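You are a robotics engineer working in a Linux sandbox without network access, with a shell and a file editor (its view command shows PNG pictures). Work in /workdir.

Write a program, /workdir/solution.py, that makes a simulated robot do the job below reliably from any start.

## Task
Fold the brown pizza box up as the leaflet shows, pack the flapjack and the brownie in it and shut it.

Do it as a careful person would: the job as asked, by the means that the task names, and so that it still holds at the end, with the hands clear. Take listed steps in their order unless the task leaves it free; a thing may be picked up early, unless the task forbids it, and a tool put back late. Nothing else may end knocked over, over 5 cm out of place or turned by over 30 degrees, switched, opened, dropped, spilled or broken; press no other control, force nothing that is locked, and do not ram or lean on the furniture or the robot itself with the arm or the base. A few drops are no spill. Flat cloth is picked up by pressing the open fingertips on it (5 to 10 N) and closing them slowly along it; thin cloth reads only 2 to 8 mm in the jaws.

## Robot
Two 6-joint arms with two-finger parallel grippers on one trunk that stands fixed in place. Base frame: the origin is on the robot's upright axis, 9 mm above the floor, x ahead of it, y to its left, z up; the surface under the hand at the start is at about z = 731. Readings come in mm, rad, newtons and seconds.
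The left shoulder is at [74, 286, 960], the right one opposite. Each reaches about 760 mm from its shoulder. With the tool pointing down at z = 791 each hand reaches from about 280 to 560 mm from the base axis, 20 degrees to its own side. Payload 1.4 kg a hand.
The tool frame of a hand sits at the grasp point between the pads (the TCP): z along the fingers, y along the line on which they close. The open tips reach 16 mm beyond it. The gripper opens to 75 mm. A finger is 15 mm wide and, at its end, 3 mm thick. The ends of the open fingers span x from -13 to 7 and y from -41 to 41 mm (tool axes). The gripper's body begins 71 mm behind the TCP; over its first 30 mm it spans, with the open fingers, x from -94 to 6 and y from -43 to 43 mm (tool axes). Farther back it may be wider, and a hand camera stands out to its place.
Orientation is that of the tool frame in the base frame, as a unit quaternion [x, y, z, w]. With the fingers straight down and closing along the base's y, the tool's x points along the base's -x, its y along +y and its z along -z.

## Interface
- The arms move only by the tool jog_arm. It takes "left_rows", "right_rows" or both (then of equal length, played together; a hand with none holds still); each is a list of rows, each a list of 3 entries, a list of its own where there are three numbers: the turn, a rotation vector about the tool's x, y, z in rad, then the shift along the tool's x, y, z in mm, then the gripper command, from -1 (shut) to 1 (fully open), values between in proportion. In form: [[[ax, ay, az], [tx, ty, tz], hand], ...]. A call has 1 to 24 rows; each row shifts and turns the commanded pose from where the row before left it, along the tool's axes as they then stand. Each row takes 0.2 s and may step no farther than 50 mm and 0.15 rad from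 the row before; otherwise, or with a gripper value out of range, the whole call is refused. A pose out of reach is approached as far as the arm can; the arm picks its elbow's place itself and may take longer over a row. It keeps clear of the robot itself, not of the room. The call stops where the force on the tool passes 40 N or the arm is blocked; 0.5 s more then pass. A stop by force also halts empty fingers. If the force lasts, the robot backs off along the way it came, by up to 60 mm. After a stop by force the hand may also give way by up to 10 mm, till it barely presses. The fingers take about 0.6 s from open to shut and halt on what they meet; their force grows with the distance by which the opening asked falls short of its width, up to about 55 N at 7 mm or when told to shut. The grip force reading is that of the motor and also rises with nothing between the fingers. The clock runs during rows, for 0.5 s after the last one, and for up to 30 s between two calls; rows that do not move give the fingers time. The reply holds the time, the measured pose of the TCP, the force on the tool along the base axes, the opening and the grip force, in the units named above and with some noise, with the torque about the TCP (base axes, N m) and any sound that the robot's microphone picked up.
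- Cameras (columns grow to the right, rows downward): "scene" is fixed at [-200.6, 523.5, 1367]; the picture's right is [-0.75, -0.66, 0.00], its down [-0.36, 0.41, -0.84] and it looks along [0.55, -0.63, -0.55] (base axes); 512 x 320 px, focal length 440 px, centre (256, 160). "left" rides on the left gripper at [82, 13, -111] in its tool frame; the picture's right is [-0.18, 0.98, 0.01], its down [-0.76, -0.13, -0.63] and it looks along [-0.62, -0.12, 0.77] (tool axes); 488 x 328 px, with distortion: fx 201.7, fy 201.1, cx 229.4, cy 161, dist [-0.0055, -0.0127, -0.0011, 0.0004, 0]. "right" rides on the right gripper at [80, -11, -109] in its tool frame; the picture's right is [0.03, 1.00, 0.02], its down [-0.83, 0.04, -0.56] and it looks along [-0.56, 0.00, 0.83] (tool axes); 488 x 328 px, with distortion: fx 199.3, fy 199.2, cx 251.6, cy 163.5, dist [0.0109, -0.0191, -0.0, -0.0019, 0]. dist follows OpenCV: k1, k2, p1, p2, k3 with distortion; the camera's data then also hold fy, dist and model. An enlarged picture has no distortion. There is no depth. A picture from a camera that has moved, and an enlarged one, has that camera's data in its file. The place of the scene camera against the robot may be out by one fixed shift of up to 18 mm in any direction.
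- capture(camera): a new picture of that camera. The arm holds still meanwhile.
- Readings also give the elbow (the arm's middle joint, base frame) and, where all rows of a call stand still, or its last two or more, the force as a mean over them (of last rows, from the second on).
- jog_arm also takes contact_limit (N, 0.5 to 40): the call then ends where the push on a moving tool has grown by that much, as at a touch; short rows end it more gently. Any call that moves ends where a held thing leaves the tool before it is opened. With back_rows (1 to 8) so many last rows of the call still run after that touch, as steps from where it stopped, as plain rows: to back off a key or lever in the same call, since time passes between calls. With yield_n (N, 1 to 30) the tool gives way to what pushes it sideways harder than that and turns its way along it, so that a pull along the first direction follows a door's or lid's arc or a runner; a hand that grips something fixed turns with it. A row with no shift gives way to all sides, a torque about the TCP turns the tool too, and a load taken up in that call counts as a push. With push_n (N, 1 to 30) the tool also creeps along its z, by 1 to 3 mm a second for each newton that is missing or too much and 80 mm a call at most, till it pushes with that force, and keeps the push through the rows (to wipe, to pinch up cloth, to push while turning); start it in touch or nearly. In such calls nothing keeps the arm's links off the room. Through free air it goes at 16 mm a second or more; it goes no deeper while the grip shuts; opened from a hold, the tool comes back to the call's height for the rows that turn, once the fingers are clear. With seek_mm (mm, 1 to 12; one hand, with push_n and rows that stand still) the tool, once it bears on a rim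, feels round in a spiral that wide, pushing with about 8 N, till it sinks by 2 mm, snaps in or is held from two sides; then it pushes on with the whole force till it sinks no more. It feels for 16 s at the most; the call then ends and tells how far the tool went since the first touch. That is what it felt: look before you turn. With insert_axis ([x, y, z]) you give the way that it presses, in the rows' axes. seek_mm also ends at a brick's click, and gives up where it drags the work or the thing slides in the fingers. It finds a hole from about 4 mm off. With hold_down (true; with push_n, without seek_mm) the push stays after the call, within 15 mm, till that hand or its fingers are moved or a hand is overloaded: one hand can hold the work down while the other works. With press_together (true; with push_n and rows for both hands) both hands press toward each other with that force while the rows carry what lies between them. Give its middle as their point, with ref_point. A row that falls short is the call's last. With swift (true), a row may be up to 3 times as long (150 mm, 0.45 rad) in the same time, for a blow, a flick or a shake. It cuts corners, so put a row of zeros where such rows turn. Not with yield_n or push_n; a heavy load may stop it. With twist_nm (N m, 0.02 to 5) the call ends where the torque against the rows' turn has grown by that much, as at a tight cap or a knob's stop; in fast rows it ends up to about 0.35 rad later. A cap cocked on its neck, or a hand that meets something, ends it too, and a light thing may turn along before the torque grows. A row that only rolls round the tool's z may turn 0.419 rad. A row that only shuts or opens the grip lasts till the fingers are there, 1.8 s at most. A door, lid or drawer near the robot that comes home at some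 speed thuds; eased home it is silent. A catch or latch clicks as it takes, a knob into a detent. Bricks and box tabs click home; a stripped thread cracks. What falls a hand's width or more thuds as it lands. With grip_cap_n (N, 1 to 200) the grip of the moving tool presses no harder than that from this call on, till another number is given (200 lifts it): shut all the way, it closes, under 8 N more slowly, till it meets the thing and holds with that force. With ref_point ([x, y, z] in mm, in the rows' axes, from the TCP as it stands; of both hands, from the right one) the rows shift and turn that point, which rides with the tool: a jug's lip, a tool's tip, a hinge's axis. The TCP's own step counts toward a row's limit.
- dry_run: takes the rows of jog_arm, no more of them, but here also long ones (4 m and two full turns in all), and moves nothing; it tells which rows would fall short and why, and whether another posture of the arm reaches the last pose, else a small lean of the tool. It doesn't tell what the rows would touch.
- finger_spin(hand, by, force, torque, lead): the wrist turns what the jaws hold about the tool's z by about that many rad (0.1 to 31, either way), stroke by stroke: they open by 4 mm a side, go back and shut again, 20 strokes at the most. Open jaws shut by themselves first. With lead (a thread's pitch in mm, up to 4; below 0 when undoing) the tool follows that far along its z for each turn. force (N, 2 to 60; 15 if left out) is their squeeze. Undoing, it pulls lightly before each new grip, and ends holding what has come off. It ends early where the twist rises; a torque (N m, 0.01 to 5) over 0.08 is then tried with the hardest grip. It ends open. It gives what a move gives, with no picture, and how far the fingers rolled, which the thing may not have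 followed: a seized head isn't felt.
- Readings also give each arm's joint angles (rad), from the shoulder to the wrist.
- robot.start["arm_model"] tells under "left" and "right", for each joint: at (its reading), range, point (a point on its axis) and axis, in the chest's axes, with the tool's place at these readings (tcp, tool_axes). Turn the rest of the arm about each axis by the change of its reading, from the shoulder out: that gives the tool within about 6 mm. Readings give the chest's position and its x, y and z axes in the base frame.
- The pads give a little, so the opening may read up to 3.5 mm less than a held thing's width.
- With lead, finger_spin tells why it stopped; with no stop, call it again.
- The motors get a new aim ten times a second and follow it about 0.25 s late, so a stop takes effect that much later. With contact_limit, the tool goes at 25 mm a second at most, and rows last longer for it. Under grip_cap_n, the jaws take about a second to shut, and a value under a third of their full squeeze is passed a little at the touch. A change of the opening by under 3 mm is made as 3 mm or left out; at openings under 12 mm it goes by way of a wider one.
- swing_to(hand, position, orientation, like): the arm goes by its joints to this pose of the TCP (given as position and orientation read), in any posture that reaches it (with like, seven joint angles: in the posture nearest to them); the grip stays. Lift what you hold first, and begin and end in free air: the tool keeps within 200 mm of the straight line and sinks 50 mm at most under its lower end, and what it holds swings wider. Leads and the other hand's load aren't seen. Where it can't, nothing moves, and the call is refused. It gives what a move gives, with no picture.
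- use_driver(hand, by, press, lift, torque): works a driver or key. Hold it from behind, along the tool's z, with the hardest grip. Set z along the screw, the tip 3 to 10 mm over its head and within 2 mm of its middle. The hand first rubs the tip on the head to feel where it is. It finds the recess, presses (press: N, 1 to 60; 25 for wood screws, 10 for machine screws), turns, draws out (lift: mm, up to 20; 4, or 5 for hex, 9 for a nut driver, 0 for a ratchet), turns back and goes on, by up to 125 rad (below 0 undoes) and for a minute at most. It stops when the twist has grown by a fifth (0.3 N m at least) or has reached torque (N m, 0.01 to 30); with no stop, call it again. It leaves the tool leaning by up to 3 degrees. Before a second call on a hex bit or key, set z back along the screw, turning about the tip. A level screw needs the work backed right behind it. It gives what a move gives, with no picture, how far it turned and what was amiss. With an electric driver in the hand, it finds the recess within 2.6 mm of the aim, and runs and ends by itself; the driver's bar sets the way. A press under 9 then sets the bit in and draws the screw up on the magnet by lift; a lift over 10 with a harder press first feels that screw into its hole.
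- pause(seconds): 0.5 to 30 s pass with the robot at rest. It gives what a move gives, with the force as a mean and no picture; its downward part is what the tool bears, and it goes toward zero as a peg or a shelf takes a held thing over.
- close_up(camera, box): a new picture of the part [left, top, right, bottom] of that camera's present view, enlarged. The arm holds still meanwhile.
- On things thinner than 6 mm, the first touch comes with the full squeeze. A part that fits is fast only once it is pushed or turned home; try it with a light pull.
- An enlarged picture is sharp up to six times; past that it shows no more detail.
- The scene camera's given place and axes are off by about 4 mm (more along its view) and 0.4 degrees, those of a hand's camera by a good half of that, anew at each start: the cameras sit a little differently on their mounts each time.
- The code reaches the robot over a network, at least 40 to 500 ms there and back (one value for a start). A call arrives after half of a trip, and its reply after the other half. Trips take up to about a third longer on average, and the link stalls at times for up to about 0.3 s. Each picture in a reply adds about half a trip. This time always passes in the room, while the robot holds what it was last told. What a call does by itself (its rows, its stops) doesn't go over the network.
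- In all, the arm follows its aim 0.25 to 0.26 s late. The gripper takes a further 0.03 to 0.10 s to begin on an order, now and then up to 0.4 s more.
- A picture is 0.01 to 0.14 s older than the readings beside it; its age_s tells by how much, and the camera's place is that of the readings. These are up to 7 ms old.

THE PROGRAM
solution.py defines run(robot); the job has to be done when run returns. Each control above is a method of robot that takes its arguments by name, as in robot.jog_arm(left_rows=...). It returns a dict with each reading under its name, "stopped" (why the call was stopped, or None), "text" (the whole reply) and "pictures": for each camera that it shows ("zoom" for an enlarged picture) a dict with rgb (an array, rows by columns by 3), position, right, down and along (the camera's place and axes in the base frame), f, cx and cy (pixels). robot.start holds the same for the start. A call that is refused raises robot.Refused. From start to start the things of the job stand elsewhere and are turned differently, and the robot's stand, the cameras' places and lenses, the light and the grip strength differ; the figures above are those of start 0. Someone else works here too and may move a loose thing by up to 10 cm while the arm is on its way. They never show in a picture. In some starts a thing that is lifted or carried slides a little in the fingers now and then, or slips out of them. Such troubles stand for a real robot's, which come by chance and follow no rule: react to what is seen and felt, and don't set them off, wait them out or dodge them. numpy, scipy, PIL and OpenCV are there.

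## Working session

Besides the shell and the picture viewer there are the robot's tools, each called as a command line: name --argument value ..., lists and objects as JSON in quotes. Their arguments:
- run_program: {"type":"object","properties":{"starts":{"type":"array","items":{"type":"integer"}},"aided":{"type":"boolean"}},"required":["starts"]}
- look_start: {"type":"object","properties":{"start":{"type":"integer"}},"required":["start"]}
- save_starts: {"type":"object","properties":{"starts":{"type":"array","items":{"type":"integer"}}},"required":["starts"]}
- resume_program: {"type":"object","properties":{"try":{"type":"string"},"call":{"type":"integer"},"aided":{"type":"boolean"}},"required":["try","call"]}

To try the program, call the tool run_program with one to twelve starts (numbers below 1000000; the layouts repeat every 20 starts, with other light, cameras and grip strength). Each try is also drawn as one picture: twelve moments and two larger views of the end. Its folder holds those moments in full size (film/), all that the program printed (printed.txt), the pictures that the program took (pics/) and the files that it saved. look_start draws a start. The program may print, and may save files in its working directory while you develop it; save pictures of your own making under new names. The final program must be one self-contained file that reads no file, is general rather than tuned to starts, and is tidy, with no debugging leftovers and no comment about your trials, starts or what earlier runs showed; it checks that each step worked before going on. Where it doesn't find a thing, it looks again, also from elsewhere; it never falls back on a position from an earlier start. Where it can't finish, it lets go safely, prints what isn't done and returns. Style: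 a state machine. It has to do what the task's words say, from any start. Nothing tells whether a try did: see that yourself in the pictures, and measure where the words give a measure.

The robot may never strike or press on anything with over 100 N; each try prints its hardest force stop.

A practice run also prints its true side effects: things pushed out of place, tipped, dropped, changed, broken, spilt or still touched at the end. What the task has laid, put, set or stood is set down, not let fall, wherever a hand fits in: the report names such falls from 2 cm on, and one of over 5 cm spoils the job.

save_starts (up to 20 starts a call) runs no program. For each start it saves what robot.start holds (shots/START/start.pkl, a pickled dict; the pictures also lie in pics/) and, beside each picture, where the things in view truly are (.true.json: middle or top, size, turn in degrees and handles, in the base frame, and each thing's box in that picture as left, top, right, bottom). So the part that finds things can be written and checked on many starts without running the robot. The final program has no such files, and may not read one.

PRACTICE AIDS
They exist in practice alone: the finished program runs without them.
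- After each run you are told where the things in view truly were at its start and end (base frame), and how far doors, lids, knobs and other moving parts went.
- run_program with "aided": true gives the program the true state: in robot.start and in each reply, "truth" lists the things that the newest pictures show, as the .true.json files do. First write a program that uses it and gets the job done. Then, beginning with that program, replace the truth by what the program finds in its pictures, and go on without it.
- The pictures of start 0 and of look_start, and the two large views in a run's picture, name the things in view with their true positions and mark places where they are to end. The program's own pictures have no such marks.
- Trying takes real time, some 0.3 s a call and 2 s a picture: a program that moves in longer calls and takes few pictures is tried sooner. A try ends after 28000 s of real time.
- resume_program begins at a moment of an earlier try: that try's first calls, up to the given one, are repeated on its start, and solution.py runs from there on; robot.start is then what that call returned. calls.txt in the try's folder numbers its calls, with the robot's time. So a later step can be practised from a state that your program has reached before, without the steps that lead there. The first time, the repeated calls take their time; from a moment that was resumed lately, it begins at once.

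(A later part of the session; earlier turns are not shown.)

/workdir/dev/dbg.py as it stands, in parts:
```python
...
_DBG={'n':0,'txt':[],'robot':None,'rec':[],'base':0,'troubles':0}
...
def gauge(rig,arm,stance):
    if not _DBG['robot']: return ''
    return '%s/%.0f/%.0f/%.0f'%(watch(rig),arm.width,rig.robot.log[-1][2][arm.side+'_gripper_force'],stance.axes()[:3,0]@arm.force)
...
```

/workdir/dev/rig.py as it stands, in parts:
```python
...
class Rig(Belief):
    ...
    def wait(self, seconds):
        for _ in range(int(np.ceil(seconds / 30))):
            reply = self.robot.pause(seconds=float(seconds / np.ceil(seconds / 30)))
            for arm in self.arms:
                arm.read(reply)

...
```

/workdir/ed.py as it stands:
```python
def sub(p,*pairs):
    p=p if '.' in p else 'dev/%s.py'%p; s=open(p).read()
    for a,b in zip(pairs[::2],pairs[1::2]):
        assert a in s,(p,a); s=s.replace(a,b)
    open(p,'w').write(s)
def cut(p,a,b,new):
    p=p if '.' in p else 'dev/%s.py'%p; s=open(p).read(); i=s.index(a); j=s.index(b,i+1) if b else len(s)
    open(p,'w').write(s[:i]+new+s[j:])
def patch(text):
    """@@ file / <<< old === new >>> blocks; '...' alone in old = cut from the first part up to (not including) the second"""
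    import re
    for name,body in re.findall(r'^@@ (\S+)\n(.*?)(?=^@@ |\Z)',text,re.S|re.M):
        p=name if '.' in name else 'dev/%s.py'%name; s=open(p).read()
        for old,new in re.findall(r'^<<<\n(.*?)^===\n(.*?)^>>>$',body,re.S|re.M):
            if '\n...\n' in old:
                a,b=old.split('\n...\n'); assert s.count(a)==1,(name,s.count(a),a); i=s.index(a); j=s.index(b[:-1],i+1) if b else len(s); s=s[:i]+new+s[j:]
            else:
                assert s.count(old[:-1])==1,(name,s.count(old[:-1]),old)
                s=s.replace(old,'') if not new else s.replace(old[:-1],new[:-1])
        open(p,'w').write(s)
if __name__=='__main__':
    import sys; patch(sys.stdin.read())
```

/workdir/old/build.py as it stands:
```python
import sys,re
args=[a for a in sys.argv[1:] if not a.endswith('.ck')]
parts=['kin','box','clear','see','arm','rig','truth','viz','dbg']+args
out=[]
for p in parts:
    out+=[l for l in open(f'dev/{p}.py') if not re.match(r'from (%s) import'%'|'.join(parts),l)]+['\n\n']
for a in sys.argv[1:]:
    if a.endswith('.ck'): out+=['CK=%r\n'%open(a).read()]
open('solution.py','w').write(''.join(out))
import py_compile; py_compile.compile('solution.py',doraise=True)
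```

```bash
cd /workdir && python3 ed.py <<'E'
@@ fold
<<<
    for lean, load, dwell in ((2.4, (-0.5, -28), 0), (3.0, (-3.5, -28), 0), (1.8, (-2, -32), 0), (2.4, (-2, -28), 30)):
        load, dwell = _DBG['tries'].pop(0) if _DBG.get('tries') else (load, dwell)  #DEV
===
    for lean, load in ((2.4, (-0.5, -28)), (2.4, (-6, -28)), (1.8, (-6.5, -28)), (3.0, (-4, -31))):
>>>
<<<
                if angle == 15 and dwell:
                    log += [gauge(rig, arm, stance)]  #DEV
                    rig.wait(dwell)
===
>>>
<<<
'%g,%g,%g' % (*load, dwell)
===
'%g,%g,0' % load
>>>
E
python3 build.py final -o /tmp/final.py && wc /tmp/final.py && sed -n 1,330p /tmp/final.py
```

```text
  2245  14046 110074 /tmp/final.py
"""Folds the brown pizza box as its leaflet shows, packs the flapjack and the brownie in it and shuts it.

The arms are soft and their readings are off, so both are first calibrated against the flat blank with their own
cameras. The state machine (class Job) then goes through the leaflet's steps. After each stroke the box is measured
in a picture, and a stroke that fell short is made again.
"""
import re
from collections import Counter
from collections import namedtuple
from contextlib import contextmanager, suppress
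from functools import partial
from itertools import islice
from itertools import product

import cv2
import numpy as np
from scipy import ndimage
from scipy.linalg import block_diag
from scipy.spatial import ConvexHull
from scipy.spatial.distance import cdist
from scipy.spatial.transform import Rotation


# ---- Poses and kinematics ----

JOINTS = [0, 1, 3, 4, 5, 6]


def cos(degrees):
    return np.cos(np.radians(degrees))


def sin(degrees):
    return np.sin(np.radians(degrees))


def polar(radius, degrees):
    return radius * np.array([cos(degrees), sin(degrees)])


def turn(vector):
    """Rotation matrix of a rotation vector."""
    return cv2.Rodrigues(np.asarray(vector, float))[0]


def turn_vector(matrix):
    return Rotation.from_matrix(matrix).as_rotvec()


def frame(rotation=np.eye(3), origin=(0, 0, 0)):
    T = np.eye(4)
    T[:3, :3], T[:3, 3] = rotation, origin
    return T


def about(point, axis, angle):
    """Rigid turn about a line."""
    R = turn(np.asarray(axis) * angle)
    return frame(R, point - R @ point)


def inverse(T):
    return frame(T[:3, :3].T, -T[:3, :3].T @ T[:3, 3])


def apply(T, points):
    return np.asarray(points, float) @ T[:3, :3].T + T[:3, 3]


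def unit(vector):
    vector = np.asarray(vector, float)
    return vector / np.linalg.norm(vector, axis=-1, keepdims=True)


def twist(T):
    return np.r_[turn_vector(T[:3, :3]), T[:3, 3]]


def shifted(x):
    """The frame that has this twist."""
    return frame(turn(x[:3]), x[3:6])


def lying(x, y, yaw, height):
    return frame(turn([0, 0, yaw]), [x, y, height])


def blend(A, B, share):
    """The pose that lies a share of the way from A to B."""
    return frame(A[:3, :3] @ turn(share * turn_vector(A[:3, :3].T @ B[:3, :3])),
                 A[:3, 3] + share * (B[:3, 3] - A[:3, 3]))


class Chain:
    """Kinematics of one arm: a yaw joint, three parallel pitch joints, a side tilt and a roll."""

    def __init__(self, model, chest):
        points = np.array(model["point"])[JOINTS] + chest
        axes = unit(np.array(model["axis"])[JOINTS])
        tool = frame(np.array(model["tool_axes"]).T, np.array(model["tcp"]) + chest)
        for j, angle in enumerate(np.array(model["at"])[JOINTS]):
            back = about(points[j], axes[j], -angle)
            points[j + 1:] = apply(back, points[j + 1:])
            axes[j + 1:] = axes[j + 1:] @ back[:3, :3].T
            tool = back @ tool
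        self.points, self.axes = points, np.round(axes)
        self.tool = frame(np.round(tool[:3, :3]), tool[:3, 3])
        self.limits = np.array(model["range"])[JOINTS]
        wrist = np.array([points[3, 0], points[3, 1], points[4, 2]])
        self.wrist = apply(inverse(self.tool), wrist)

    def links(self, q):
        """The rigid motion of each link away from the zero posture."""
        T, moved = np.eye(4), []
        for point, axis, angle in zip(self.points, self.axes, q):
            T = T @ about(point, axis, angle)
            moved.append(T)
        return moved

    def pose(self, q):
        return self.links(q)[-1] @ self.tool

    def jacobian(self, q, point=(0, 0, 0)):
        """Motion (mm, rad; base axes) of a point of the tool for each joint's turn."""
        moved = self.links(q)
        tip = apply(moved[-1] @ self.tool, point)
        axes = np.array([T[:3, :3] @ a for T, a in zip(moved, self.axes)])
        points = np.array([apply(T, p) for T, p in zip(moved, self.points)])
        return np.vstack([np.cross(axes, tip - points).T, axes.T])

    def solve(self, T):
        """Joint angles for a tool pose, elbow up; they may lie outside the joints' ranges."""
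        P, R = self.points, T[:3, :3]
        w = apply(T, self.wrist) - [P[0, 0], P[0, 1], P[1, 2]]
        yaw = np.arctan2(w[1], w[0])
        local = turn([0, 0, -yaw]) @ R
        z = local[:, 2]
        pitch = np.arctan2(z[0], z[2]) % (2 * np.pi)
        tilt = np.arccos(np.clip(z[1] * self.tool[1, 2], -1, 1))
        rest = (turn([0, pitch, 0]) @ turn(self.axes[4] * tilt)).T @ local @ self.tool[:3, :3].T
        roll = np.arctan2(rest[0, 2], rest[0, 0]) * self.axes[5, 1]
        last = P[4, 2] - P[3, 2]
        out = np.hypot(w[0], w[1]) - (P[1, 0] - P[0, 0]) - last * np.sin(pitch)
        up = w[2] - last * np.cos(pitch)
        upper, fore = P[2, 2] - P[1, 2], np.linalg.norm(P[3] - P[2])
        bend = np.arccos(np.clip((out ** 2 + up ** 2 - upper ** 2 - fore ** 2) / (2 * upper * fore), -1, 1))
        shoulder = np.arctan2(out, up) - np.arctan2(fore * np.sin(bend), upper + fore * np.cos(bend))
        elbow = bend - np.arctan2(P[3, 0] - P[2, 0], P[3, 2] - P[2, 2])
        return np.array([yaw * self.axes[0, 2], shoulder, elbow, pitch - shoulder - elbow, tilt, roll])

    def clipped(self, q, elbow=-np.inf):
        """Joint angles within their ranges, and the elbow bent at least so far."""
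        q = np.clip(q, self.limits[:, 0] + 0.015, self.limits[:, 1] - 0.015)
        return np.r_[q[:2], max(q[2], elbow), q[3:]]

    def margin(self, q):
        """Angle left to the nearest joint end or to the stretched elbow."""
        return min((q - self.limits[:, 0]).min(), (self.limits[:, 1] - q).min(), q[2] - 0.5)


# ---- The blank and the cameras ----

# The blank, in mm, lying flat: u runs across it, v toward its front, from the middle of its floor.
CARD = 3.0
SIDE_U, SIDE_END = 86.5, 134.5
FLOOR_V, EAR_V = 91.5, 88.3
TOP_V, INNER_V, INNER_END = 139.5, 146.5, 192.0
LID_V, FLAP_V, FLAP_END = -139.7, -313.0, -352.6
WING_U, WING_END = 82.4, 121.9


def across(*corners):
    """Outline that is symmetric across the blank, from its corners on the +u side."""
    return list(corners) + [(-u, v) for u, v in reversed(corners)]


def blank_panels():
    """name: (parent, point on the crease, direction from the crease into the panel, outline)."""
    panels = {
        "floor": (None, None, None, across((SIDE_U, -FLOOR_V), (SIDE_U, FLOOR_V))),
        "front": ("floor", (0, FLOOR_V), (0, 1), across((SIDE_U, FLOOR_V), (87.8, 97), (87.8, TOP_V))),
        "top": ("front", (0, TOP_V), (0, 1), across((83.5, TOP_V), (83.5, INNER_V))),
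        "inner": ("top", (0, INNER_V), (0, 1), across(
            (83.5, INNER_V), (80, INNER_END), (64.5, INNER_END), (63.5, 195), (31.5, 195), (30.5, INNER_END))),
        "back": ("floor", (0, -FLOOR_V), (0, -1), across((SIDE_U, -FLOOR_V), (SIDE_U, LID_V))),
        "lid": ("back", (0, LID_V), (0, -1), across((WING_U, LID_V), (WING_U, FLAP_V))),
        "flap": ("lid", (0, FLAP_V), (0, -1), across((77, FLAP_V), (65.5, FLAP_END))),
    }
    for tag, s in (("+", 1), ("-", -1)):
        def mirrored(*corners):
            return [(s * u, v) for u, v in corners]
        panels["side" + tag] = ("floor", (s * SIDE_U, 0), (s, 0), mirrored(
            (SIDE_U, -EAR_V), (SIDE_END, -EAR_V), (SIDE_END, EAR_V), (SIDE_U, EAR_V)))
        panels["front ear" + tag] = ("side" + tag, (s * 111, EAR_V), (0, 1), mirrored(
            (90, EAR_V), (90, 147.5), (122.5, 147.5), (132.6, 128), (132.6, EAR_V)))
        panels["back ear" + tag] = ("side" + tag, (s * 111, -EAR_V), (0, -1), mirrored(
            (90, -EAR_V), (90, -143.3), (122.5, -143.3), (132.6, -124), (132.6, -EAR_V)))
        panels["wing" + tag] = ("lid", (s * WING_U, -240), (s, 0), mirrored(
            (WING_U, -146.5), (90.5, -148), (100, -154.5), (108, -165), (WING_END, -190), (WING_END, -291),
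            (WING_U, -306)))
    return panels


PANELS = blank_panels()
CREASES = [name for name in PANELS if name != "floor"]
HULLS = {name: ConvexHull(panel[3]).equations for name, panel in PANELS.items()}


def depth_of(name):
    """How far a panel reaches from its crease, without tabs."""
    _, point, direction, outline = PANELS[name]
    return np.sort((np.array(outline) - point) @ direction)[-5 if name == "inner" else -1]


def panel_frames(angles):
    """Where each panel of the flat blank goes when the creases stand at these angles (degrees)."""
    frames = {"floor": np.eye(4)}
    for name in CREASES:
        parent, point, (du, dv), _ = PANELS[name]
        hinge = about(np.array([*point, CARD / 2]), (dv, -du, 0), np.radians(angles.get(name, 0.0)))
        frames[name] = frames[parent] @ hinge
    return frames


def carried_by(creases):
    """The panels that move when these creases bend."""
    moved = []
    for name in CREASES:
        if name in creases or PANELS[name][0] in moved:
            moved.append(name)
    return moved


def camera_frame(picture):
    axes = np.array([picture["right"], picture["down"], picture["along"]]).T
    return frame(Rotation.from_matrix(axes).as_matrix(), picture["position"])


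def to_pixels(picture, points):
    """Pixel columns and rows of points that are given in the camera's own axes."""
    xy = points[..., :2] / np.maximum(points[..., 2:], 1.0)
    if picture.get("dist") is not None:
        k1, k2, p1, p2, k3 = picture["dist"]
        x, y = xy[..., 0], xy[..., 1]
        r2 = np.minimum(x * x + y * y, 2.6)
        gain = 1 + r2 * (k1 + r2 * (k2 + r2 * k3))
        xy = np.stack([x * gain + 2 * p1 * x * y + p2 * (r2 + 2 * x * x),
                       y * gain + p1 * (r2 + 2 * y * y) + 2 * p2 * x * y], -1)
    return xy * [picture["f"], picture.get("fy", picture["f"])] + [picture["cx"] - 0.5, picture["cy"] - 0.5]


# ---- Room for the arms ----

Block = namedtuple("Block", "pose half")
TRUNK = [Block(frame(origin=(0, 0, 840)), (150, 440, 25)),
         Block(frame(origin=(70, 300, 920)), (25, 25, 65)), Block(frame(origin=(70, -300, 920)), (25, 25, 65))]


def beads(a, b, radius_a, radius_b=None):
    """Spheres (x, y, z, radius) in a row from a to b."""
    radius_b = radius_a if radius_b is None else radius_b
    count = int(np.linalg.norm(np.subtract(b, a)) / (0.5 * (radius_a + radius_b) + 3)) + 2
    return np.linspace([*a, radius_a], [*b, radius_b], count)


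FINGER = np.vstack([
    beads((4.5, 1.3, 14.7), (3, 3, -14), 1.3, 3), beads((-4.5, 1.3, 14.7), (-48, 4, -30), 1.3, 4),
    beads((-48, 4, -30), (-88, 6, -54), 4, 6), beads((3, 3, -14), (3, 3, -56), 3), beads((3, 3.5, -14), (2, 20, -56), 3, 4),
    beads((-12, 3.3, -8), (-25, 12, -50), 3.3, 12), beads((0, 18, -62), (-88, 10, -62), 7)])
PALM = np.vstack([beads((x, -33, -80), (x, 33, -80), 14) for x in (-7, -32, -57, -82)]
                 + [beads((-44, 0, -110), (-44, 0, -175), 31)])


def arm_spheres(arm, q, opening):
    """The fingers, and the rest of the hand and arm, as spheres at these joint readings."""
    T, chain = arm.corrected(q), arm.chain
    lens = arm.lens[:3, 3] - 11 * arm.lens[:3, 2]
    finger = FINGER + [0, opening / 2, 0, 0]
    hand = np.vstack([finger, finger * [1, -1, 1, 1], PALM, beads((-15, 0, lens[2]), lens, 6), [[*lens, 17]]])
    hand[:, :3] = apply(T, hand[:, :3])
    moved = chain.links(q)
    elbow, wrist, motor = (apply(moved[j], chain.points[j]) + arm.errors[3:6] for j in (2, 3, 4))
    motor += moved[4][:3, :3] @ [-20, 0, 0]
    return np.vstack([hand, beads(elbow, wrist, 42), [[*motor, 38]]])


def panel_gaps(spheres, frames):
    """For each panel, the distance from it of each sphere (box axes)."""
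    gaps = {}
    for name, T in frames.items():
        local = apply(inverse(T), spheres[:, :3])
        beside = np.maximum((local[:, :2] @ HULLS[name][:, :2].T + HULLS[name][:, 2]).max(1), 0)
        gaps[name] = np.hypot(beside, np.maximum(np.abs(local[:, 2] - CARD / 2) - CARD / 2, 0)) - spheres[:, 3]
    return gaps


def sphere_gap(some, others):
    return (cdist(some[:, :3], others[:, :3]) - some[:, 3:] - others[:, 3]).min()


def block_gap(spheres, block):
    """The least distance of some spheres or points from a block."""
    out = np.abs(apply(inverse(block.pose), spheres[:, :3])) - block.half
    return (np.linalg.norm(np.maximum(out, 0), axis=1) + np.minimum(out.max(1), 0) - spheres[:, 3:].sum(1)).min()


def trunk_lack(spheres):
    """How much too near the spheres are to the shoulders and to the shelf that these stand on."""
    return 1.5 * (40 - min(block_gap(spheres, block) for block in TRUNK))


# ---- Finding things in pictures ----

PIECE = 18.0
GREEN, BLUE = 1, 2


Lines = namedtuple("Lines", "panel dark ends")


def box_lines():
    """Short pieces of all lines of the card: their panels, their kinds (edge, slot, or the crease's name),
    their ends and their outward directions."""
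    lines = [("floor", "slot", (29 * s, 84.8), (66 * s, 84.8), (0, 1)) for s in (1, -1)]
    for name, (_, _, _, outline) in PANELS.items():
        corners = np.array(outline, float)
        spin = np.sign(cv2.contourArea(corners.astype(np.float32), True))
        hinges = [(n, np.array(p[1]), np.array(p[2])) for n, p in PANELS.items() if name in (n, p[0]) and p[0]]
        for a, b in zip(corners, np.roll(corners, -1, 0)):
            kind = next((n for n, p, d in hinges if abs((a - p) @ d) < 0.1 and abs((b - p) @ d) < 0.1), "edge")
```

```bash
cd /workdir && sed -n 330,900p /tmp/final.py
```

```text
            kind = next((n for n, p, d in hinges if abs((a - p) @ d) < 0.1 and abs((b - p) @ d) < 0.1), "edge")
            if kind != name:
                lines.append((name, kind, a, b, unit([b[1] - a[1], a[0] - b[0]]) * spin))
    pieces = []
    for name, kind, a, b, out in lines:
        stops = np.linspace(a, b, int(np.linalg.norm(np.subtract(b, a)) / PIECE + 0.45) + 1)
        pieces += [(name, kind, ends, out) for ends in zip(stops[:-1], stops[1:])]
    return [np.array(column) for column in zip(*pieces)]


LINE_PANELS, LINE_KINDS, LINE_ENDS, LINE_OUTS = box_lines()


def hidden(points, eye, frames):
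    """Which points of the box have a panel between them and the eye."""
    covered = np.zeros(len(points), bool)
    for name, T in frames.items():
        local, origin = (points - T[:3, 3]) @ T[:3, :3], (eye - T[:3, 3]) @ T[:3, :3]
        face = CARD if origin[2] > CARD / 2 else 0.0
        behind = (local[:, 2] - face) * np.sign(origin[2] - face) < -0.3
        hits = origin + (local[behind] - origin) * (face - origin[2]) / (local[behind, 2:] - origin[2])
        covered[behind] |= (hits[:, :2] @ HULLS[name][:, :2].T + HULLS[name][:, 2]).max(1) < -0.6
    return covered


def visible_lines(angles, eye, panels=PANELS, flat=8):
    """The pieces of some panels that an eye (in the box's axes) should see: as a dark line or as a change
    of shade, and with their ends on the blank. The gap beside an ear is one line while it lies about flat."""
    frames = panel_frames(angles)
    T, middles = np.array([frames[name] for name in LINE_PANELS]), LINE_ENDS.mean(1)
    view = unit(np.einsum("nji,nj->ni", T[:, :3, :3], eye - T[:, :3, 3]) - np.insert(middles, 2, CARD / 2, 1))
    edge, bent = LINE_KINDS == "edge", np.array([angles.get(kind, 0) > 25 for kind in LINE_KINDS])
    rim = edge & ((view[:, :2] * LINE_OUTS).sum(1) > 0.25)
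    gap = np.zeros_like(edge)
    for (side, across_), (end, along) in product((("side+", 1), ("side-", -1)), (("front", 1), ("back", -1))):
        if abs(angles[side]) + abs(angles[end]) < flat:
            gap |= edge & (np.abs(middles * [across_, along] - [88.5, 116.3]) < [2.5, 24.8]).all(1)
    heights = np.where(bent | (rim & ~gap), CARD / 2, CARD * (view[:, 2] > 0))
    ends = np.insert(LINE_ENDS + 1.4 * (gap[:, None] * LINE_OUTS)[:, None], 2, heights[:, None], 2)
    points = np.einsum("nij,nj->ni", T[:, :3, :3], ends.mean(1)) + T[:, :3, 3]
    points += unit(eye - points) * np.where(edge | (LINE_KINDS == "slot"), 0.5, 5.0)[:, None]
    seen = np.isin(LINE_PANELS, list(panels)) & ~(gap & (np.abs(middles[:, 0]) > 89)) & ~hidden(points, eye, frames)
    return Lines(LINE_PANELS[seen], (gap | rim | ~(edge | bent))[seen], ends[seen])


def folded(lines, angles):
    """The pieces' ends in the box's axes."""
    frames = panel_frames(angles)
    T = np.array([frames[name] for name in lines.panel]).reshape(-1, 4, 4)
    return np.einsum("nij,nkj->nki", T[:, :3, :3], lines.ends) + T[:, None, :3, 3]


def prepare(picture):
    """Adds a logarithmic colour picture and a mask of what is neither gripper nor border."""
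    rgb = picture["rgb"].astype(np.float32)
    smooth = cv2.GaussianBlur(rgb, (0, 0), 1.0)
    level = np.percentile(smooth[..., 0], 75)
    warmth = (smooth[..., 0] - smooth[..., 2]) / (smooth[..., 0] + 12)
    grey = (smooth[..., 0] < 0.16 * level) | ((smooth[..., 0] < 0.5 * level) & (warmth < 0.2))
    grey = cv2.morphologyEx(grey.astype(np.uint8), cv2.MORPH_OPEN, np.ones((5, 5)))
    picture["free"] = 1.0 - cv2.dilate(grey, np.ones((9, 9))).astype(np.float32)
    picture["log"] = np.log(rgb + 12)
    return picture


def line_responses(picture, ends, dark, widths, reach):
    """For each piece, how much the picture looks like its line at each sideways offset (half pixels)."""
    along = ends[:, 1] - ends[:, 0]
    normal = unit(along[:, ::-1] * [1, -1])
    pad = 16
    offsets = np.arange(-2 * reach - pad, 2 * reach + pad + 1) / 2
    shares = np.linspace(0.08, 0.92, 12)
    grid = (ends[:, None, None, 0] + shares[None, :, None, None] * along[:, None, None]
            + offsets[None, None, :, None] * normal[:, None, None]).astype(np.float32)
    flat = grid.reshape(-1, len(offsets), 2)
    strips = cv2.remap(picture["log"], flat, None, cv2.INTER_LINEAR, borderMode=cv2.BORDER_REPLICATE)
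    profiles = strips.reshape(len(ends), len(shares), -1, 3).mean(1)
    free = cv2.remap(picture["free"], flat, None, cv2.INTER_NEAREST).reshape(len(ends), len(shares), -1).mean(1) > 0.9
    responses = np.zeros(free.shape)
    for i, profile in enumerate(profiles):
        sigma = np.clip(0.9 * widths[i], 1.8, 7.0)
        ridge = ndimage.gaussian_filter1d(profile.mean(1) - profile.mean(), sigma, order=2) * sigma ** 2 * 2.5
        if dark[i]:
            strength = np.maximum(ridge, 0)
        else:
            slope = ndimage.gaussian_filter1d(profile, 2.0, axis=0, order=1) * 5.0
            grey = slope.mean(1)
            strength = np.sqrt(grey ** 2 + 4 * ((slope - grey[:, None]) ** 2).sum(1))
        peaks = (strength >= np.roll(strength, 1)) & (strength > np.roll(strength, -1)) & free[i]
        near = ndimage.maximum_filter1d(strength * free[i], 17)
        responses[i] = peaks * strength ** 2 / (strength ** 2 + 0.05 ** 2) * strength / (near + 1e-6)
    return responses[:, pad:-pad], free[:, pad:-pad]


def fit_lines(picture, dark, place, prior, rounds=3):
    """Fits parameters so that the pieces, put before the camera by place(parameters), lie on the picture's lines.

    The parameters are 0 with covariance prior beforehand. Gives them with their covariance and each piece's match.
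    """
    rng = np.random.default_rng(0)
    count = len(prior)
    x, spread = np.zeros(count), prior
    weight = np.linalg.inv(prior)
    steps = 0.02 * np.sqrt(np.diag(prior))
    match, seen = np.zeros(len(dark)), np.zeros(len(dark), bool)
    size = picture["rgb"].shape[1::-1]
    for _ in range(rounds):
        points = place(x)
        ends = to_pixels(picture, points)
        middle = ends.mean(1)
        use = ((points[..., 2].min(1) > 40) & (np.linalg.norm(ends[:, 1] - ends[:, 0], axis=1) > 3)
               & (middle > -10).all(1) & (middle < np.add(size, 10)).all(1))
        if use.sum() < 3:
            return x, prior, match * 0, seen
        ends, middle = ends[use], middle[use]
        shifts = np.stack([(to_pixels(picture, place(x + d)[use]).mean(1) - middle) / d.sum()
                           for d in np.diag(steps)], -1)
        normal = unit((ends[:, 1] - ends[:, 0])[:, ::-1] * [1, -1])
        A = np.einsum("ni,nij->nj", normal, shifts)
        scatter = np.sqrt(np.einsum("ni,ij,nj->n", A, spread, A))
        reach = int(np.clip(3 * np.percentile(scatter, 90), 8, 90))
        scale = picture["f"] / points[use].mean(1)[:, 2]
        peaks, free = line_responses(picture, ends, dark[use], CARD * scale, reach)
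        rows = np.arange(len(A))
        noise = np.hypot(0.5, 0.6 * scale)
        shift, cover = np.zeros(count), spread
        while True:
            blur = max(np.median(np.sqrt(np.einsum("ni,ij,nj->n", A, cover, A))) / 4, np.median(noise))
            lags = np.arange(-int(5 * blur), int(5 * blur) + 1) / 2
            ridge = np.exp(ndimage.grey_dilation(np.log(peaks + 1e-3), structure=[-0.5 * (lags / blur) ** 2]))
            ridge = np.where(free, ridge, np.maximum(ridge, 0.15))
            tries = rng.multivariate_normal(shift, cover, 3000)
            columns = np.clip(np.rint(2 * (tries @ A.T + reach)).astype(int), 0, 4 * reach)
            score = ridge[rows, columns].sum(1) - 0.25 * np.einsum("ki,ij,kj->k", tries + x, weight, tries + x)
            best = tries[np.argsort(score)[-60:]]
            shift, cover = best[-15:].mean(0), 0.6 * np.cov(best.T).reshape(count, count) + 0.15 * cover
            if blur <= np.median(noise):
                break
        offsets = np.arange(-2 * reach, 2 * reach + 1) / 2
        for slack in (3.0, 2.5, 2.0, 1.5, 1.5):
            likely = peaks * np.exp(-0.5 * ((offsets - (A @ shift)[:, None]) / (slack * noise[:, None])) ** 2)
            strength = likely.max(1)
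            W = A.T * strength / (2 * noise ** 2)
            covariance = np.linalg.inv(W @ A + weight)
            shift = covariance @ (W @ offsets[likely.argmax(1)] - weight @ x)
        x = x + shift
        spread = 0.12 * spread + 6 * covariance
        match[:], seen[:] = 0, False
        match[use] = strength
        seen[use] = free[rows, np.clip(np.rint(2 * (A @ shift + reach)).astype(int), 0, 4 * reach)]
    return x, covariance, match, seen


Fit = namedtuple("Fit", "shift covariance match weakest")


def fit_box(picture, hand, lens, prior, angles, worked):
    """Fits the hand's pose in the box's axes to the lines of the panels that have not been worked on. Gives also
    each seen piece's match, and the mean match of those that run across or along the box, if less."""
    panels = [name for name in PANELS if name not in carried_by(worked)]
    bent = [name for name in panels if angles.get(name)]
    lines = visible_lines(angles, (hand @ lens)[:3, 3], panels)

    def place(x):
        shape = {**angles, **{name: angles[name] + change for name, change in zip(bent, x[6:])}}
        return apply(inverse(hand @ shifted(x) @ lens), folded(lines, shape))

    x, covariance, match, seen = fit_lines(picture, lines.dark, place, block_diag(prior, *[2.5 ** 2] * len(bent)))
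    ways = unit(np.diff(folded(lines, angles)[seen], axis=1)[:, 0])[:, :2] ** 2
    return Fit(x[:6], covariance[:6, :6], match[seen], (match[seen] @ ways / (ways.sum(0) + 1)).min())


def line_marks(picture):
    """How much more than its surroundings each pixel looks like a line."""
    slopes = [cv2.Sobel(picture["log"], cv2.CV_32F, *order) / 8 for order in ((1, 0), (0, 1))]
    energy = sum(slope.mean(2) ** 2 + 12 * slope.var(2) for slope in slopes)
    level = np.log(np.sqrt(cv2.GaussianBlur(energy, (0, 0), 0.7)) + 0.03)
    return (level - cv2.GaussianBlur(level, (0, 0), 4.5)) * picture["free"]


def shape_match(views, angles, panels):
    """How well the lines of some panels lie above the table and on the marks of the views
    (picture, marks, camera in the box's axes)."""
    total = 0
    for picture, marks, camera in views:
        ends = folded(visible_lines(angles, camera[:3, 3], panels, 0), angles)
        sunk, ends = -1 - ends[..., 2].min(initial=-1), apply(inverse(camera), ends)
        pixels = np.rint(16 * to_pixels(picture, ends[ends[..., 2].min(1) > 40])).astype(np.int32)
        drawn = cv2.polylines(np.zeros(marks.shape, np.uint8), pixels, False, 255, 1, cv2.LINE_AA, 4)
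        total += marks.ravel() @ drawn.ravel() / 255 / picture["f"] - 0.1 * sunk
    return total / len(views)


def find_shape(views, angles, worked, locked):
    """The creases' angles that fit the views best. Those that were worked on may stand anyhow, the other bent
    ones near where they stood; the wall's top is too narrow to tell. Many shapes are kept as long as panels
    farther out are unknown."""
    def cost(shape):
        change = [(shape[name] - angles[name]) / (50 if name in worked else 15) for name in CREASES]
        return 0.03 * np.square(change).sum() - shape_match(views, shape, set(PANELS) - set(carried_by(unknown)))

    free = [name for name in CREASES if (name in worked or angles[name] and name not in locked) and name != "top"]
    shapes, unknown = [angles], [name for name in free if name in worked]
    for name in unknown + free:
        step = np.degrees(2 / min(depth_of(name), 80))
        tried = np.arange(-25, 125, step) if unknown else shapes[0][name] + np.arange(-24, 25, 1.2)
        tried = tried[tried < (95 if name == "back" else 180)]
        unknown = unknown[1:]
        shapes = sorted(({**shape, name: angle} for shape in shapes for angle in tried), key=cost)
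        shapes = shapes[:30 if set(unknown) & set(carried_by([name])) else 1]
    return shapes[0]


def edge_maps(picture):
    """For each of 12 directions, how clearly a line runs that way through each pixel."""
    smooth = cv2.GaussianBlur(picture["log"], (0, 0), 0.8)
    slopes = cv2.Sobel(smooth, cv2.CV_32F, 0, 1) - 1j * cv2.Sobel(smooth, cv2.CV_32F, 1, 0)
    aligned, energy = (ndimage.gaussian_filter(part.sum(2), 1.8) for part in (slopes ** 2, np.abs(slopes) ** 2))
    aligned /= energy + 0.3 * ndimage.gaussian_filter(energy, 7) + np.percentile(energy, 30)
    return np.array([np.maximum((aligned * np.exp(-2j * np.pi * k / 12)).real, 0) ** 2 for k in range(12)], np.float32)


def search(picture, camera, ends, xs, ys, yaws, count):
    """The likeliest places (x, y, yaw) on a grid for a thing whose lines have these ends, best first."""
    step = xs[1] - xs[0]
    slack = 2 * int(0.7 * step * picture["f"] / (camera[2, 3] - ends[..., 2].mean()) + 0.5) + 1
    maps = np.pad(ndimage.maximum_filter(edge_maps(picture), (1, slack, slack)), ((0,), (1,), (1,)))
    maps[:, 1:-1, 1:-1] -= ndimage.uniform_filter(maps, (1, 41, 41))[:, 1:-1, 1:-1] / 2
    view = inverse(camera)
    grid = np.stack(np.meshgrid(xs, ys, 0, indexing="ij"), -1) @ view[:3, :3].T
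    scores = []
    for yaw in yaws:
        a, b = (to_pixels(picture, (grid + apply(view @ frame(turn([0, 0, yaw])), ends[:, k])).astype(np.float32))
                for k in (0, 1))
        way = np.rint(np.arctan2(*(b - a).T[::-1]).T * 12 / np.pi).astype(int) % 12
        spot = np.clip((a + b) / 2 + 1.5, 0, np.array(maps.shape[:0:-1]) - 1).astype(int)
        scores.append(maps[way, spot[..., 1], spot[..., 0]].mean(-1))
    scores = np.array(scores)
    peaks = np.argwhere(scores == ndimage.maximum_filter(scores, 5))
    peaks = peaks[np.argsort(-scores[tuple(peaks.T)])[:count]]
    return [np.array([xs[i], ys[j], yaws[k]]) for k, i, j in peaks]


def top_view(picture, image, camera, plane, xs, ys):
    """An image that belongs to the picture, sampled on a grid in a plane."""
    grid = apply(inverse(camera) @ plane, np.stack(np.broadcast_arrays(xs[:, None], ys, 0), -1))
    return cv2.remap(image, to_pixels(picture, grid).astype(np.float32), None, cv2.INTER_LINEAR)


def redness(picture, against=GREEN):
    """How much redder than wood and card each pixel is, against another colour."""
    smooth = cv2.GaussianBlur(np.log(picture["rgb"].astype(np.float32) + 6), (0, 0), 1.5)
    red = smooth[..., 0] - smooth[..., against]
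    return red - np.median(red[smooth[..., 0] >= np.percentile(smooth[..., 0], 60)])


def speckle(picture):
    """Fine texture without a direction, in units of that of wood and card."""
    grey = picture["rgb"].astype(np.float32).mean(2)
    slopes = cv2.Sobel(grey, cv2.CV_32F, 0, 1) + 1j * cv2.Sobel(grey, cv2.CV_32F, 1, 0)
    aligned, energy = (ndimage.gaussian_filter(part, 1.5) for part in (slopes ** 2, np.abs(slopes) ** 2))
    grain = np.sqrt(np.maximum(energy - np.abs(aligned), 1e-6))
    return grain / np.median(grain[grey >= np.percentile(grey, 60)])


BAR = np.array([125.0, 52.0, 20.0])
BAR_CORNERS = np.array([[1, 1, 0], [-1, 1, 0], [-1, -1, 0], [1, -1, 0]]) * BAR / 2
< truncated lines 268-269 >


def fit_bar(picture, camera, top, spread=(3, 3, 0.5, 0.04)):
    """Moves the frame of a bar's top face onto the picture's lines. Gives it with how much it looks like a bar."""
    def moved(x):
        return top @ frame(turn([0, 0, x[3]]), x[:3])

    x, _, match, _ = fit_lines({**picture, "free": np.ones_like(picture["free"])}, np.zeros(len(BAR_RIM), bool),
                               lambda x: apply(inverse(camera) @ moved(x), BAR_RIM), np.diag(spread) ** 2, 2)
    face = (moved(x), np.linspace(-55, 55, 40), np.linspace(-19, 19, 14))
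    red, rough = (np.percentile(top_view(picture, image(picture), camera, *face), 15) for image in (redness, speckle))
    return moved(x), match.mean() * np.clip(rough / 1.8, 0, 1) * np.clip(3 + red / 0.08, 0, 1)


# ---- One arm ----

FULL_OPEN = 75.0
DRAG = np.array([7, 21, 15, 13, 15, 15]) * 1e-3         # rad by which friction lets each joint trail
STIFFNESS = np.array([80, 80, 80, 10, 10, 10]) * 1e3    # N mm / rad
TIP = np.array([0.0, 0.0, 16.0])
UP = np.array([0.0, 0.0, 1.0])

# An arm's unknown errors: foot turn and shift, joint zeros, sag under weight, play, hand turn and shift.
ERROR_MEAN = np.r_[0, -0.02, 0, 0, 0, 0, [0] * 6, 0.008, 0, 0.008, 0.015, 0.003, [0.001] * 5, [0] * 6]
ERROR_SPREAD = np.r_[[0.008] * 3, [12] * 3, 0.015, 0.02, 0.02, 0.05, 0.03, 0.07, 0.015, 0.015, 0.015, 0.02,
                     [0.001] * 6, [0.005] * 3, [1.5] * 3]


class Trouble(Exception):
    """A step did not work."""


class OutOfReach(Trouble):
    """The robot can't make a move."""


class Way:
    """A waypoint: true hand pose, opening, force to press with at a point of the hand, mm per row, the only
    standing panels and things that may be touched (None: any panel), and whether the box is no obstacle at all."""

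    def __init__(self, pose, opening=None, push=(0, 0, 0), step=20.0, at=TIP, touch=None, on_box=False):
        self.pose, self.opening, self.step, self.at, self.touch, self.on_box = pose, opening, step, at, touch, on_box
        self.push = np.r_[push, np.cross(pose[:3, :3] @ (at - TIP), push)]


class Arm:
    """One arm: what it was told, what it reads, and where its hand truly is."""

    def __init__(self, side, start):
        self.side = side
        self.chain = Chain(start["arm_model"][side], np.array(start["chest position"]))
        self.errors = ERROR_MEAN.copy()
        self.aim = np.array(start["arm_model"][side]["at"])[JOINTS]
        self.opening, self.push, self.lead = FULL_OPEN, np.zeros(6), np.zeros(6)
        self.holding = False
        self.read(start)
        self.wanted = self.q.copy()
        self.mount = inverse(self.chain.pose(self.aim)) @ camera_frame(start["pictures"][side])
        self.lens = self.mount.copy()

    def read(self, reply):
        q = np.array(reply[self.side + "_joint angles"])[JOINTS]
        J = self.chain.jacobian(q)[:3]
        miss = np.array(reply[self.side + "_position"]) - self.chain.pose(q)[:3, 3]
        self.q = q + J.T @ np.linalg.solve(J @ J.T + 4e4 * np.eye(3), miss)
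        self.width = reply[self.side + "_gripper_width"]
        self.force = np.array(reply.get(self.side + "_mean force", reply[self.side + "_wrist_force"]))
        self.torque = 1000 * np.array(reply[self.side + "_torque"])

    def let_be(self):
        """Takes the place that the arm has got to as the one that it was told."""
        self.aim, self.wanted, self.push, self.lead = self.q.copy(), self.q.copy(), np.zeros(6), np.zeros(6)

    def back_drag(self, q):
        """The friction against turning each joint backward; the shoulder then lifts the arm's weight."""
        reach = np.linalg.norm((self.chain.pose(q)[:3, 3] - self.chain.points[0])[:2])
        return np.r_[DRAG[0], 0.003 + 6e-5 * reach, DRAG[2:]]

    def strain(self):
        """To which side of its play each joint is drawn, from -1 to 1."""
        return np.clip((self.aim - self.q) / DRAG, -1, 1)

    def corrected(self, q, strain=0.0, slopes=False):
        """True hand pose at these joint readings; with slopes, also its change (hand axes) with each error."""
        e, chain = self.errors, self.chain
        lever = -chain.jacobian(q, (-44, 0, -90))[2] / [1, 400, 300, 100, 100, 1]
        bends = np.hstack([np.eye(6), np.diag(lever)[:, 1:5], -np.eye(6) * strain])
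        true = q + bends @ e[6:22]
        R = turn(e[:3])
        T = frame(R, e[3:6] + chain.points[1] - R @ chain.points[1]) @ chain.pose(true) @ frame(turn(e[22:25]), e[25:])
        if not slopes:
            return T
        J = chain.jacobian(true)
        back = T[:3, :3].T
        foot = np.block([[back, np.zeros((3, 3))], [back @ np.cross(np.eye(3), T[:3, 3] - chain.points[1]).T, back]])
        return T, np.hstack([foot, np.vstack([back @ R @ J[3:], back @ R @ J[:3]]) @ bends, np.eye(6)])

    def pose(self):
        return self.corrected(self.q, self.strain())

    def goal(self):
        """The pose that was last asked for."""
        return self.corrected(self.wanted)

    def joints_for(self, pose):
        read = pose
        for _ in range(3):
            q = self.chain.solve(read)
            read = self.chain.pose(q) @ inverse(self.corrected(q)) @ pose
        return self.chain.solve(read)

    def press_angles(self, q, push):
        return self.chain.jacobian(q, TIP).T @ push / STIFFNESS

    def lines(self, ways):
        """Steps (joints, opening, push) along straight lines through the waypoints."""
        T, opening, push, steps = self.goal(), self.opening, self.push, []
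        for way in ways:
            to_open = opening if way.opening is None else way.opening
            swing = np.linalg.norm(turn_vector(T[:3, :3].T @ way.pose[:3, :3]))
            length = max(np.linalg.norm(way.pose[:3, 3] - T[:3, 3]), 100 * swing, abs(to_open - opening) / 2,
                         2 * np.linalg.norm((way.push - push)[:3]))
            count = max(1, int(np.ceil(max(length / way.step, swing / 0.09) - 1e-3)))
            for share in np.arange(1, count + 1) / count:
                steps.append((self.joints_for(blend(T, way.pose, share)), opening + share * (to_open - opening),
                              push + share * (way.push - push)))
            T, opening, push = way.pose, to_open, way.push
        return steps

    def sweep(self, route, opening=FULL_OPEN):
        """Steps along straight lines of the joints, eased at both ends."""
        legs = (np.abs(np.diff(route, axis=0)) / [0.06, 0.06, 0.06, 0.08, 0.08, 0.09]).max(1) + 1e-6
        count = int(legs.sum()) + 2
        gone = legs.sum() * (1 - np.cos(np.pi * np.arange(1, count + 1) / count)) / 2
        joints = np.array([np.interp(gone, np.r_[0, legs.cumsum()], angles) for angles in np.transpose(route)])
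        return [(q, opening, np.zeros(6)) for q in joints.T]

    def aims(self, steps):
        """What to tell the joints and the fingers for these steps; each joint is led by what friction takes back."""
        aims = []
        for q, opening, push in steps:
            self.lead = np.clip(self.lead + 5 * (q - self.wanted), -0.95 * self.back_drag(q), 0.95 * DRAG)
            self.wanted, self.opening, self.push = q, opening, push
            aims.append((q + self.lead + self.press_angles(q, push), opening))
        return aims

    def trimmed_aim(self):
        """An aim that takes up what each joint still lacks."""
        lack = self.wanted - self.q + self.errors[16:22] * self.strain()
        drag = np.where(lack > 0, DRAG, self.back_drag(self.q))
        lead = np.sign(lack) * np.clip((self.aim - self.q) * np.sign(lack), 0.75 * drag, 1.6 * drag)
        self.lead = np.where(np.abs(lack) > 0.0012, lead, self.aim - self.wanted)
        return self.wanted + self.lead, self.opening

    def spaced(self, aims):
        """The aims within the joints' ranges, with more between those that lie over a row apart."""
        spaced, A = [], self.chain.pose(self.aim)
        for aim, opening in aims:
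            aim = self.chain.clipped(aim)
            B = self.chain.pose(aim)
            spin, shift = np.linalg.norm(twist(inverse(A) @ B).reshape(2, 3), axis=1)
            count = int(max(shift / 48, spin / 0.145)) + 1
            spaced += [(self.chain.solve(blend(A, B, i / count)), opening) for i in range(1, count)] + [(aim, opening)]
            A = B
        return spaced

    def row(self, aim, opening):
        step = twist(inverse(self.chain.pose(self.aim)) @ self.chain.pose(aim))
        self.aim = aim
        return [step[:3].tolist(), step[3:].tolist(), float(np.clip(2 * opening / FULL_OPEN - 1, -1, 1))]


# ---- What is known ----

TABLE = 740.0       # the table's height by definition; the true one shows in the arms' fitted errors
JITTER = np.diag([0.002] * 3 + [0.5] * 3) ** 2


class Belief:
    """What is known of the box and of the arms' errors; every sight of the box improves both."""

    def __init__(self, start):
        self.left, self.right = self.arms = Arm("left", start), Arm("right", start)
        self.angles, self.worked, self.locked = dict.fromkeys(CREASES, 0.0), [], {}
        self.places, self.drifts, self.sights = [np.zeros(3)], [(np.zeros(3), np.array([500, 500, 3.0]))], []
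        self.covariance = np.diag(np.r_[ERROR_SPREAD, ERROR_SPREAD, 0, 0, 0] ** 2)

    def box(self, epoch=-1):
        return lying(*self.places[epoch], TABLE)

    def box_moved(self, by_mm, by_rad, to=None):
        """Notes that the box may now be so far from where it was, or from where it was taken to."""
        self.places.append(np.array(self.places[-1] if to is None else to, float))
        spread = np.array([by_mm, by_mm, by_rad])
        self.drifts.append((self.places[-1] - self.places[-2], 3 * spread))
        grow = np.eye(len(self.covariance))
        grow = np.vstack([grow, grow[-3:]])
        self.covariance = grow @ self.covariance @ grow.T
        self.covariance[-3:, -3:] += np.diag(spread ** 2)

    def expect(self, angles):
        """Notes that some creases are about to be bent, and where they should come to rest."""
        self.worked = [name for name in CREASES if name in angles or name in self.worked]
        self.angles = {**self.angles, **angles}

    def lock(self, angles):
        """Notes that some creases can't move any more."""
        self.angles, self.worked, self.locked = {**self.angles, **angles}, [], angles

    def predict(self, arm, q, strain, epoch):
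        """Hand pose in the box's axes, and its change (hand axes) with every unknown."""
        T, slopes = arm.corrected(q, strain, slopes=True)
        B, count = self.box(epoch), len(ERROR_MEAN)
        H = np.zeros((6, len(self.covariance)))
        first = count * self.arms.index(arm)
        H[:, first:first + count] = slopes
        back, first = T[:3, :3].T, 2 * count + 3 * epoch
        H[3:, first:first + 2] = -back[:, :2]
        H[:, first + 2] = -np.r_[back[:, 2], back @ np.cross([0, 0, 1], T[:3, 3] - B[:3, 3])]
        return inverse(B) @ T, H

    def adjust(self):
        """Fits the arms' errors and the box's places to all sights so far."""
        count, size = len(ERROR_MEAN), len(self.covariance)
        links = np.eye(size)
        links[2 * count + 3:, 2 * count:-3] -= np.eye(size - 2 * count - 3)
        mean = np.concatenate([ERROR_MEAN, ERROR_MEAN] + [d[0] for d in self.drifts])
        weight = np.concatenate([ERROR_SPREAD, ERROR_SPREAD] + [d[1] for d in self.drifts]) ** -2.0
        for sweep in range(4):
            x = np.concatenate([self.left.errors, self.right.errors] + self.places)
            normal, pull = links.T * weight @ links, links.T * weight @ (mean - links @ x)
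            for arm, q, strain, epoch, seen, information in self.sights:
                T, H = self.predict(arm, q, strain, epoch)
                miss = twist(inverse(T) @ seen)
                trust = H.T @ information / (1 + (miss @ information @ miss / 20 if sweep > 1 else 0))
                normal, pull = normal + trust @ H, pull + trust @ miss
            self.covariance = np.linalg.inv(normal)
            x = x + self.covariance @ pull
            self.left.errors, self.right.errors = x[:count], x[count:2 * count]
            self.places = list(x[2 * count:].reshape(-1, 3))

    def measure(self, arm, picture, place=None):
        """Fits the box to a picture from a hand's camera, starting where it should be or at another place."""
        T, H = self.predict(arm, arm.q, arm.strain(), len(self.places) - 1)
        prior = 2 * H @ self.covariance @ H.T + 9 * JITTER
        if place is not None:
            T = inverse(lying(*place, TABLE)) @ self.box() @ T
        return fit_box(picture, T, arm.lens, prior, self.angles, self.worked), T, prior

    def take_in(self, arm, picture):
        """Learns from a picture. If it shows the box, gives the camera's pose in the box's axes."""
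        fit, T, prior = self.measure(arm, picture)
        if len(fit.match) < 16 or fit.match.mean() < 0.38 or fit.weakest < 0.28:
            return None
        if fit.shift @ np.linalg.solve(prior, fit.shift) > 8:
            self.box_moved(8, 0.04)
        gained = np.linalg.inv(fit.covariance) - 0.9 * np.linalg.inv(prior)
        shift = np.linalg.solve(gained, np.linalg.solve(fit.covariance, fit.shift))
        self.sights.append((arm, arm.q, arm.strain(), len(self.places) - 1, T @ shifted(shift),
                            np.linalg.inv(np.linalg.inv(gained) + JITTER)))
        self.adjust()
        return T @ shifted(fit.shift) @ arm.lens


# ---- Both arms ----

PARKED = np.array([-0.25, 0.1, 1.6, 1.3, 1.57, 0.0])
RAISED = np.array([0.25, 1.45, 1.25])       # shoulder, elbow and wrist with the hand high above everything
ARMS_APART, AIMS_APART = 24.0, 15.0
MOST_LACK = 13.0
MOST_STRAIN = 0.42      # rad by which a joint can be held back before its motor gives up


class Rehearsed(Exception):
    """Ends the rehearsal of a stroke, with the room that the hands would lack."""


class Rig(Belief):
    """Moves both arms and keeps them clear of each other, of the robot, of the box and of the other things."""

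    def __init__(self, robot):
        super().__init__(robot.start)
        self.robot, self.heard, self.things = robot, "", {}
        self.rehearsing, self.chosen = False, Counter()

    # Motion

    def jog(self, aims, checked, **options):
        """Makes one call of the robot, unless it tells beforehand that a row would fall short."""
        before = {arm: arm.aim for arm in aims}
        rows = {arm.side + "_rows": [arm.row(*aim) for aim in its] for arm, its in aims.items()}
        if checked and "fall short" in self.robot.dry_run(**rows)["text"]:
            for arm in aims:
                arm.let_be()
                arm.aim = before[arm]
            raise OutOfReach("a hand would come too near to the robot")
        reply = self.robot.jog_arm(**rows, **options)
        for arm in self.arms:
            arm.read(reply)
        self.heard += reply.get("heard") or ""
        return reply
```

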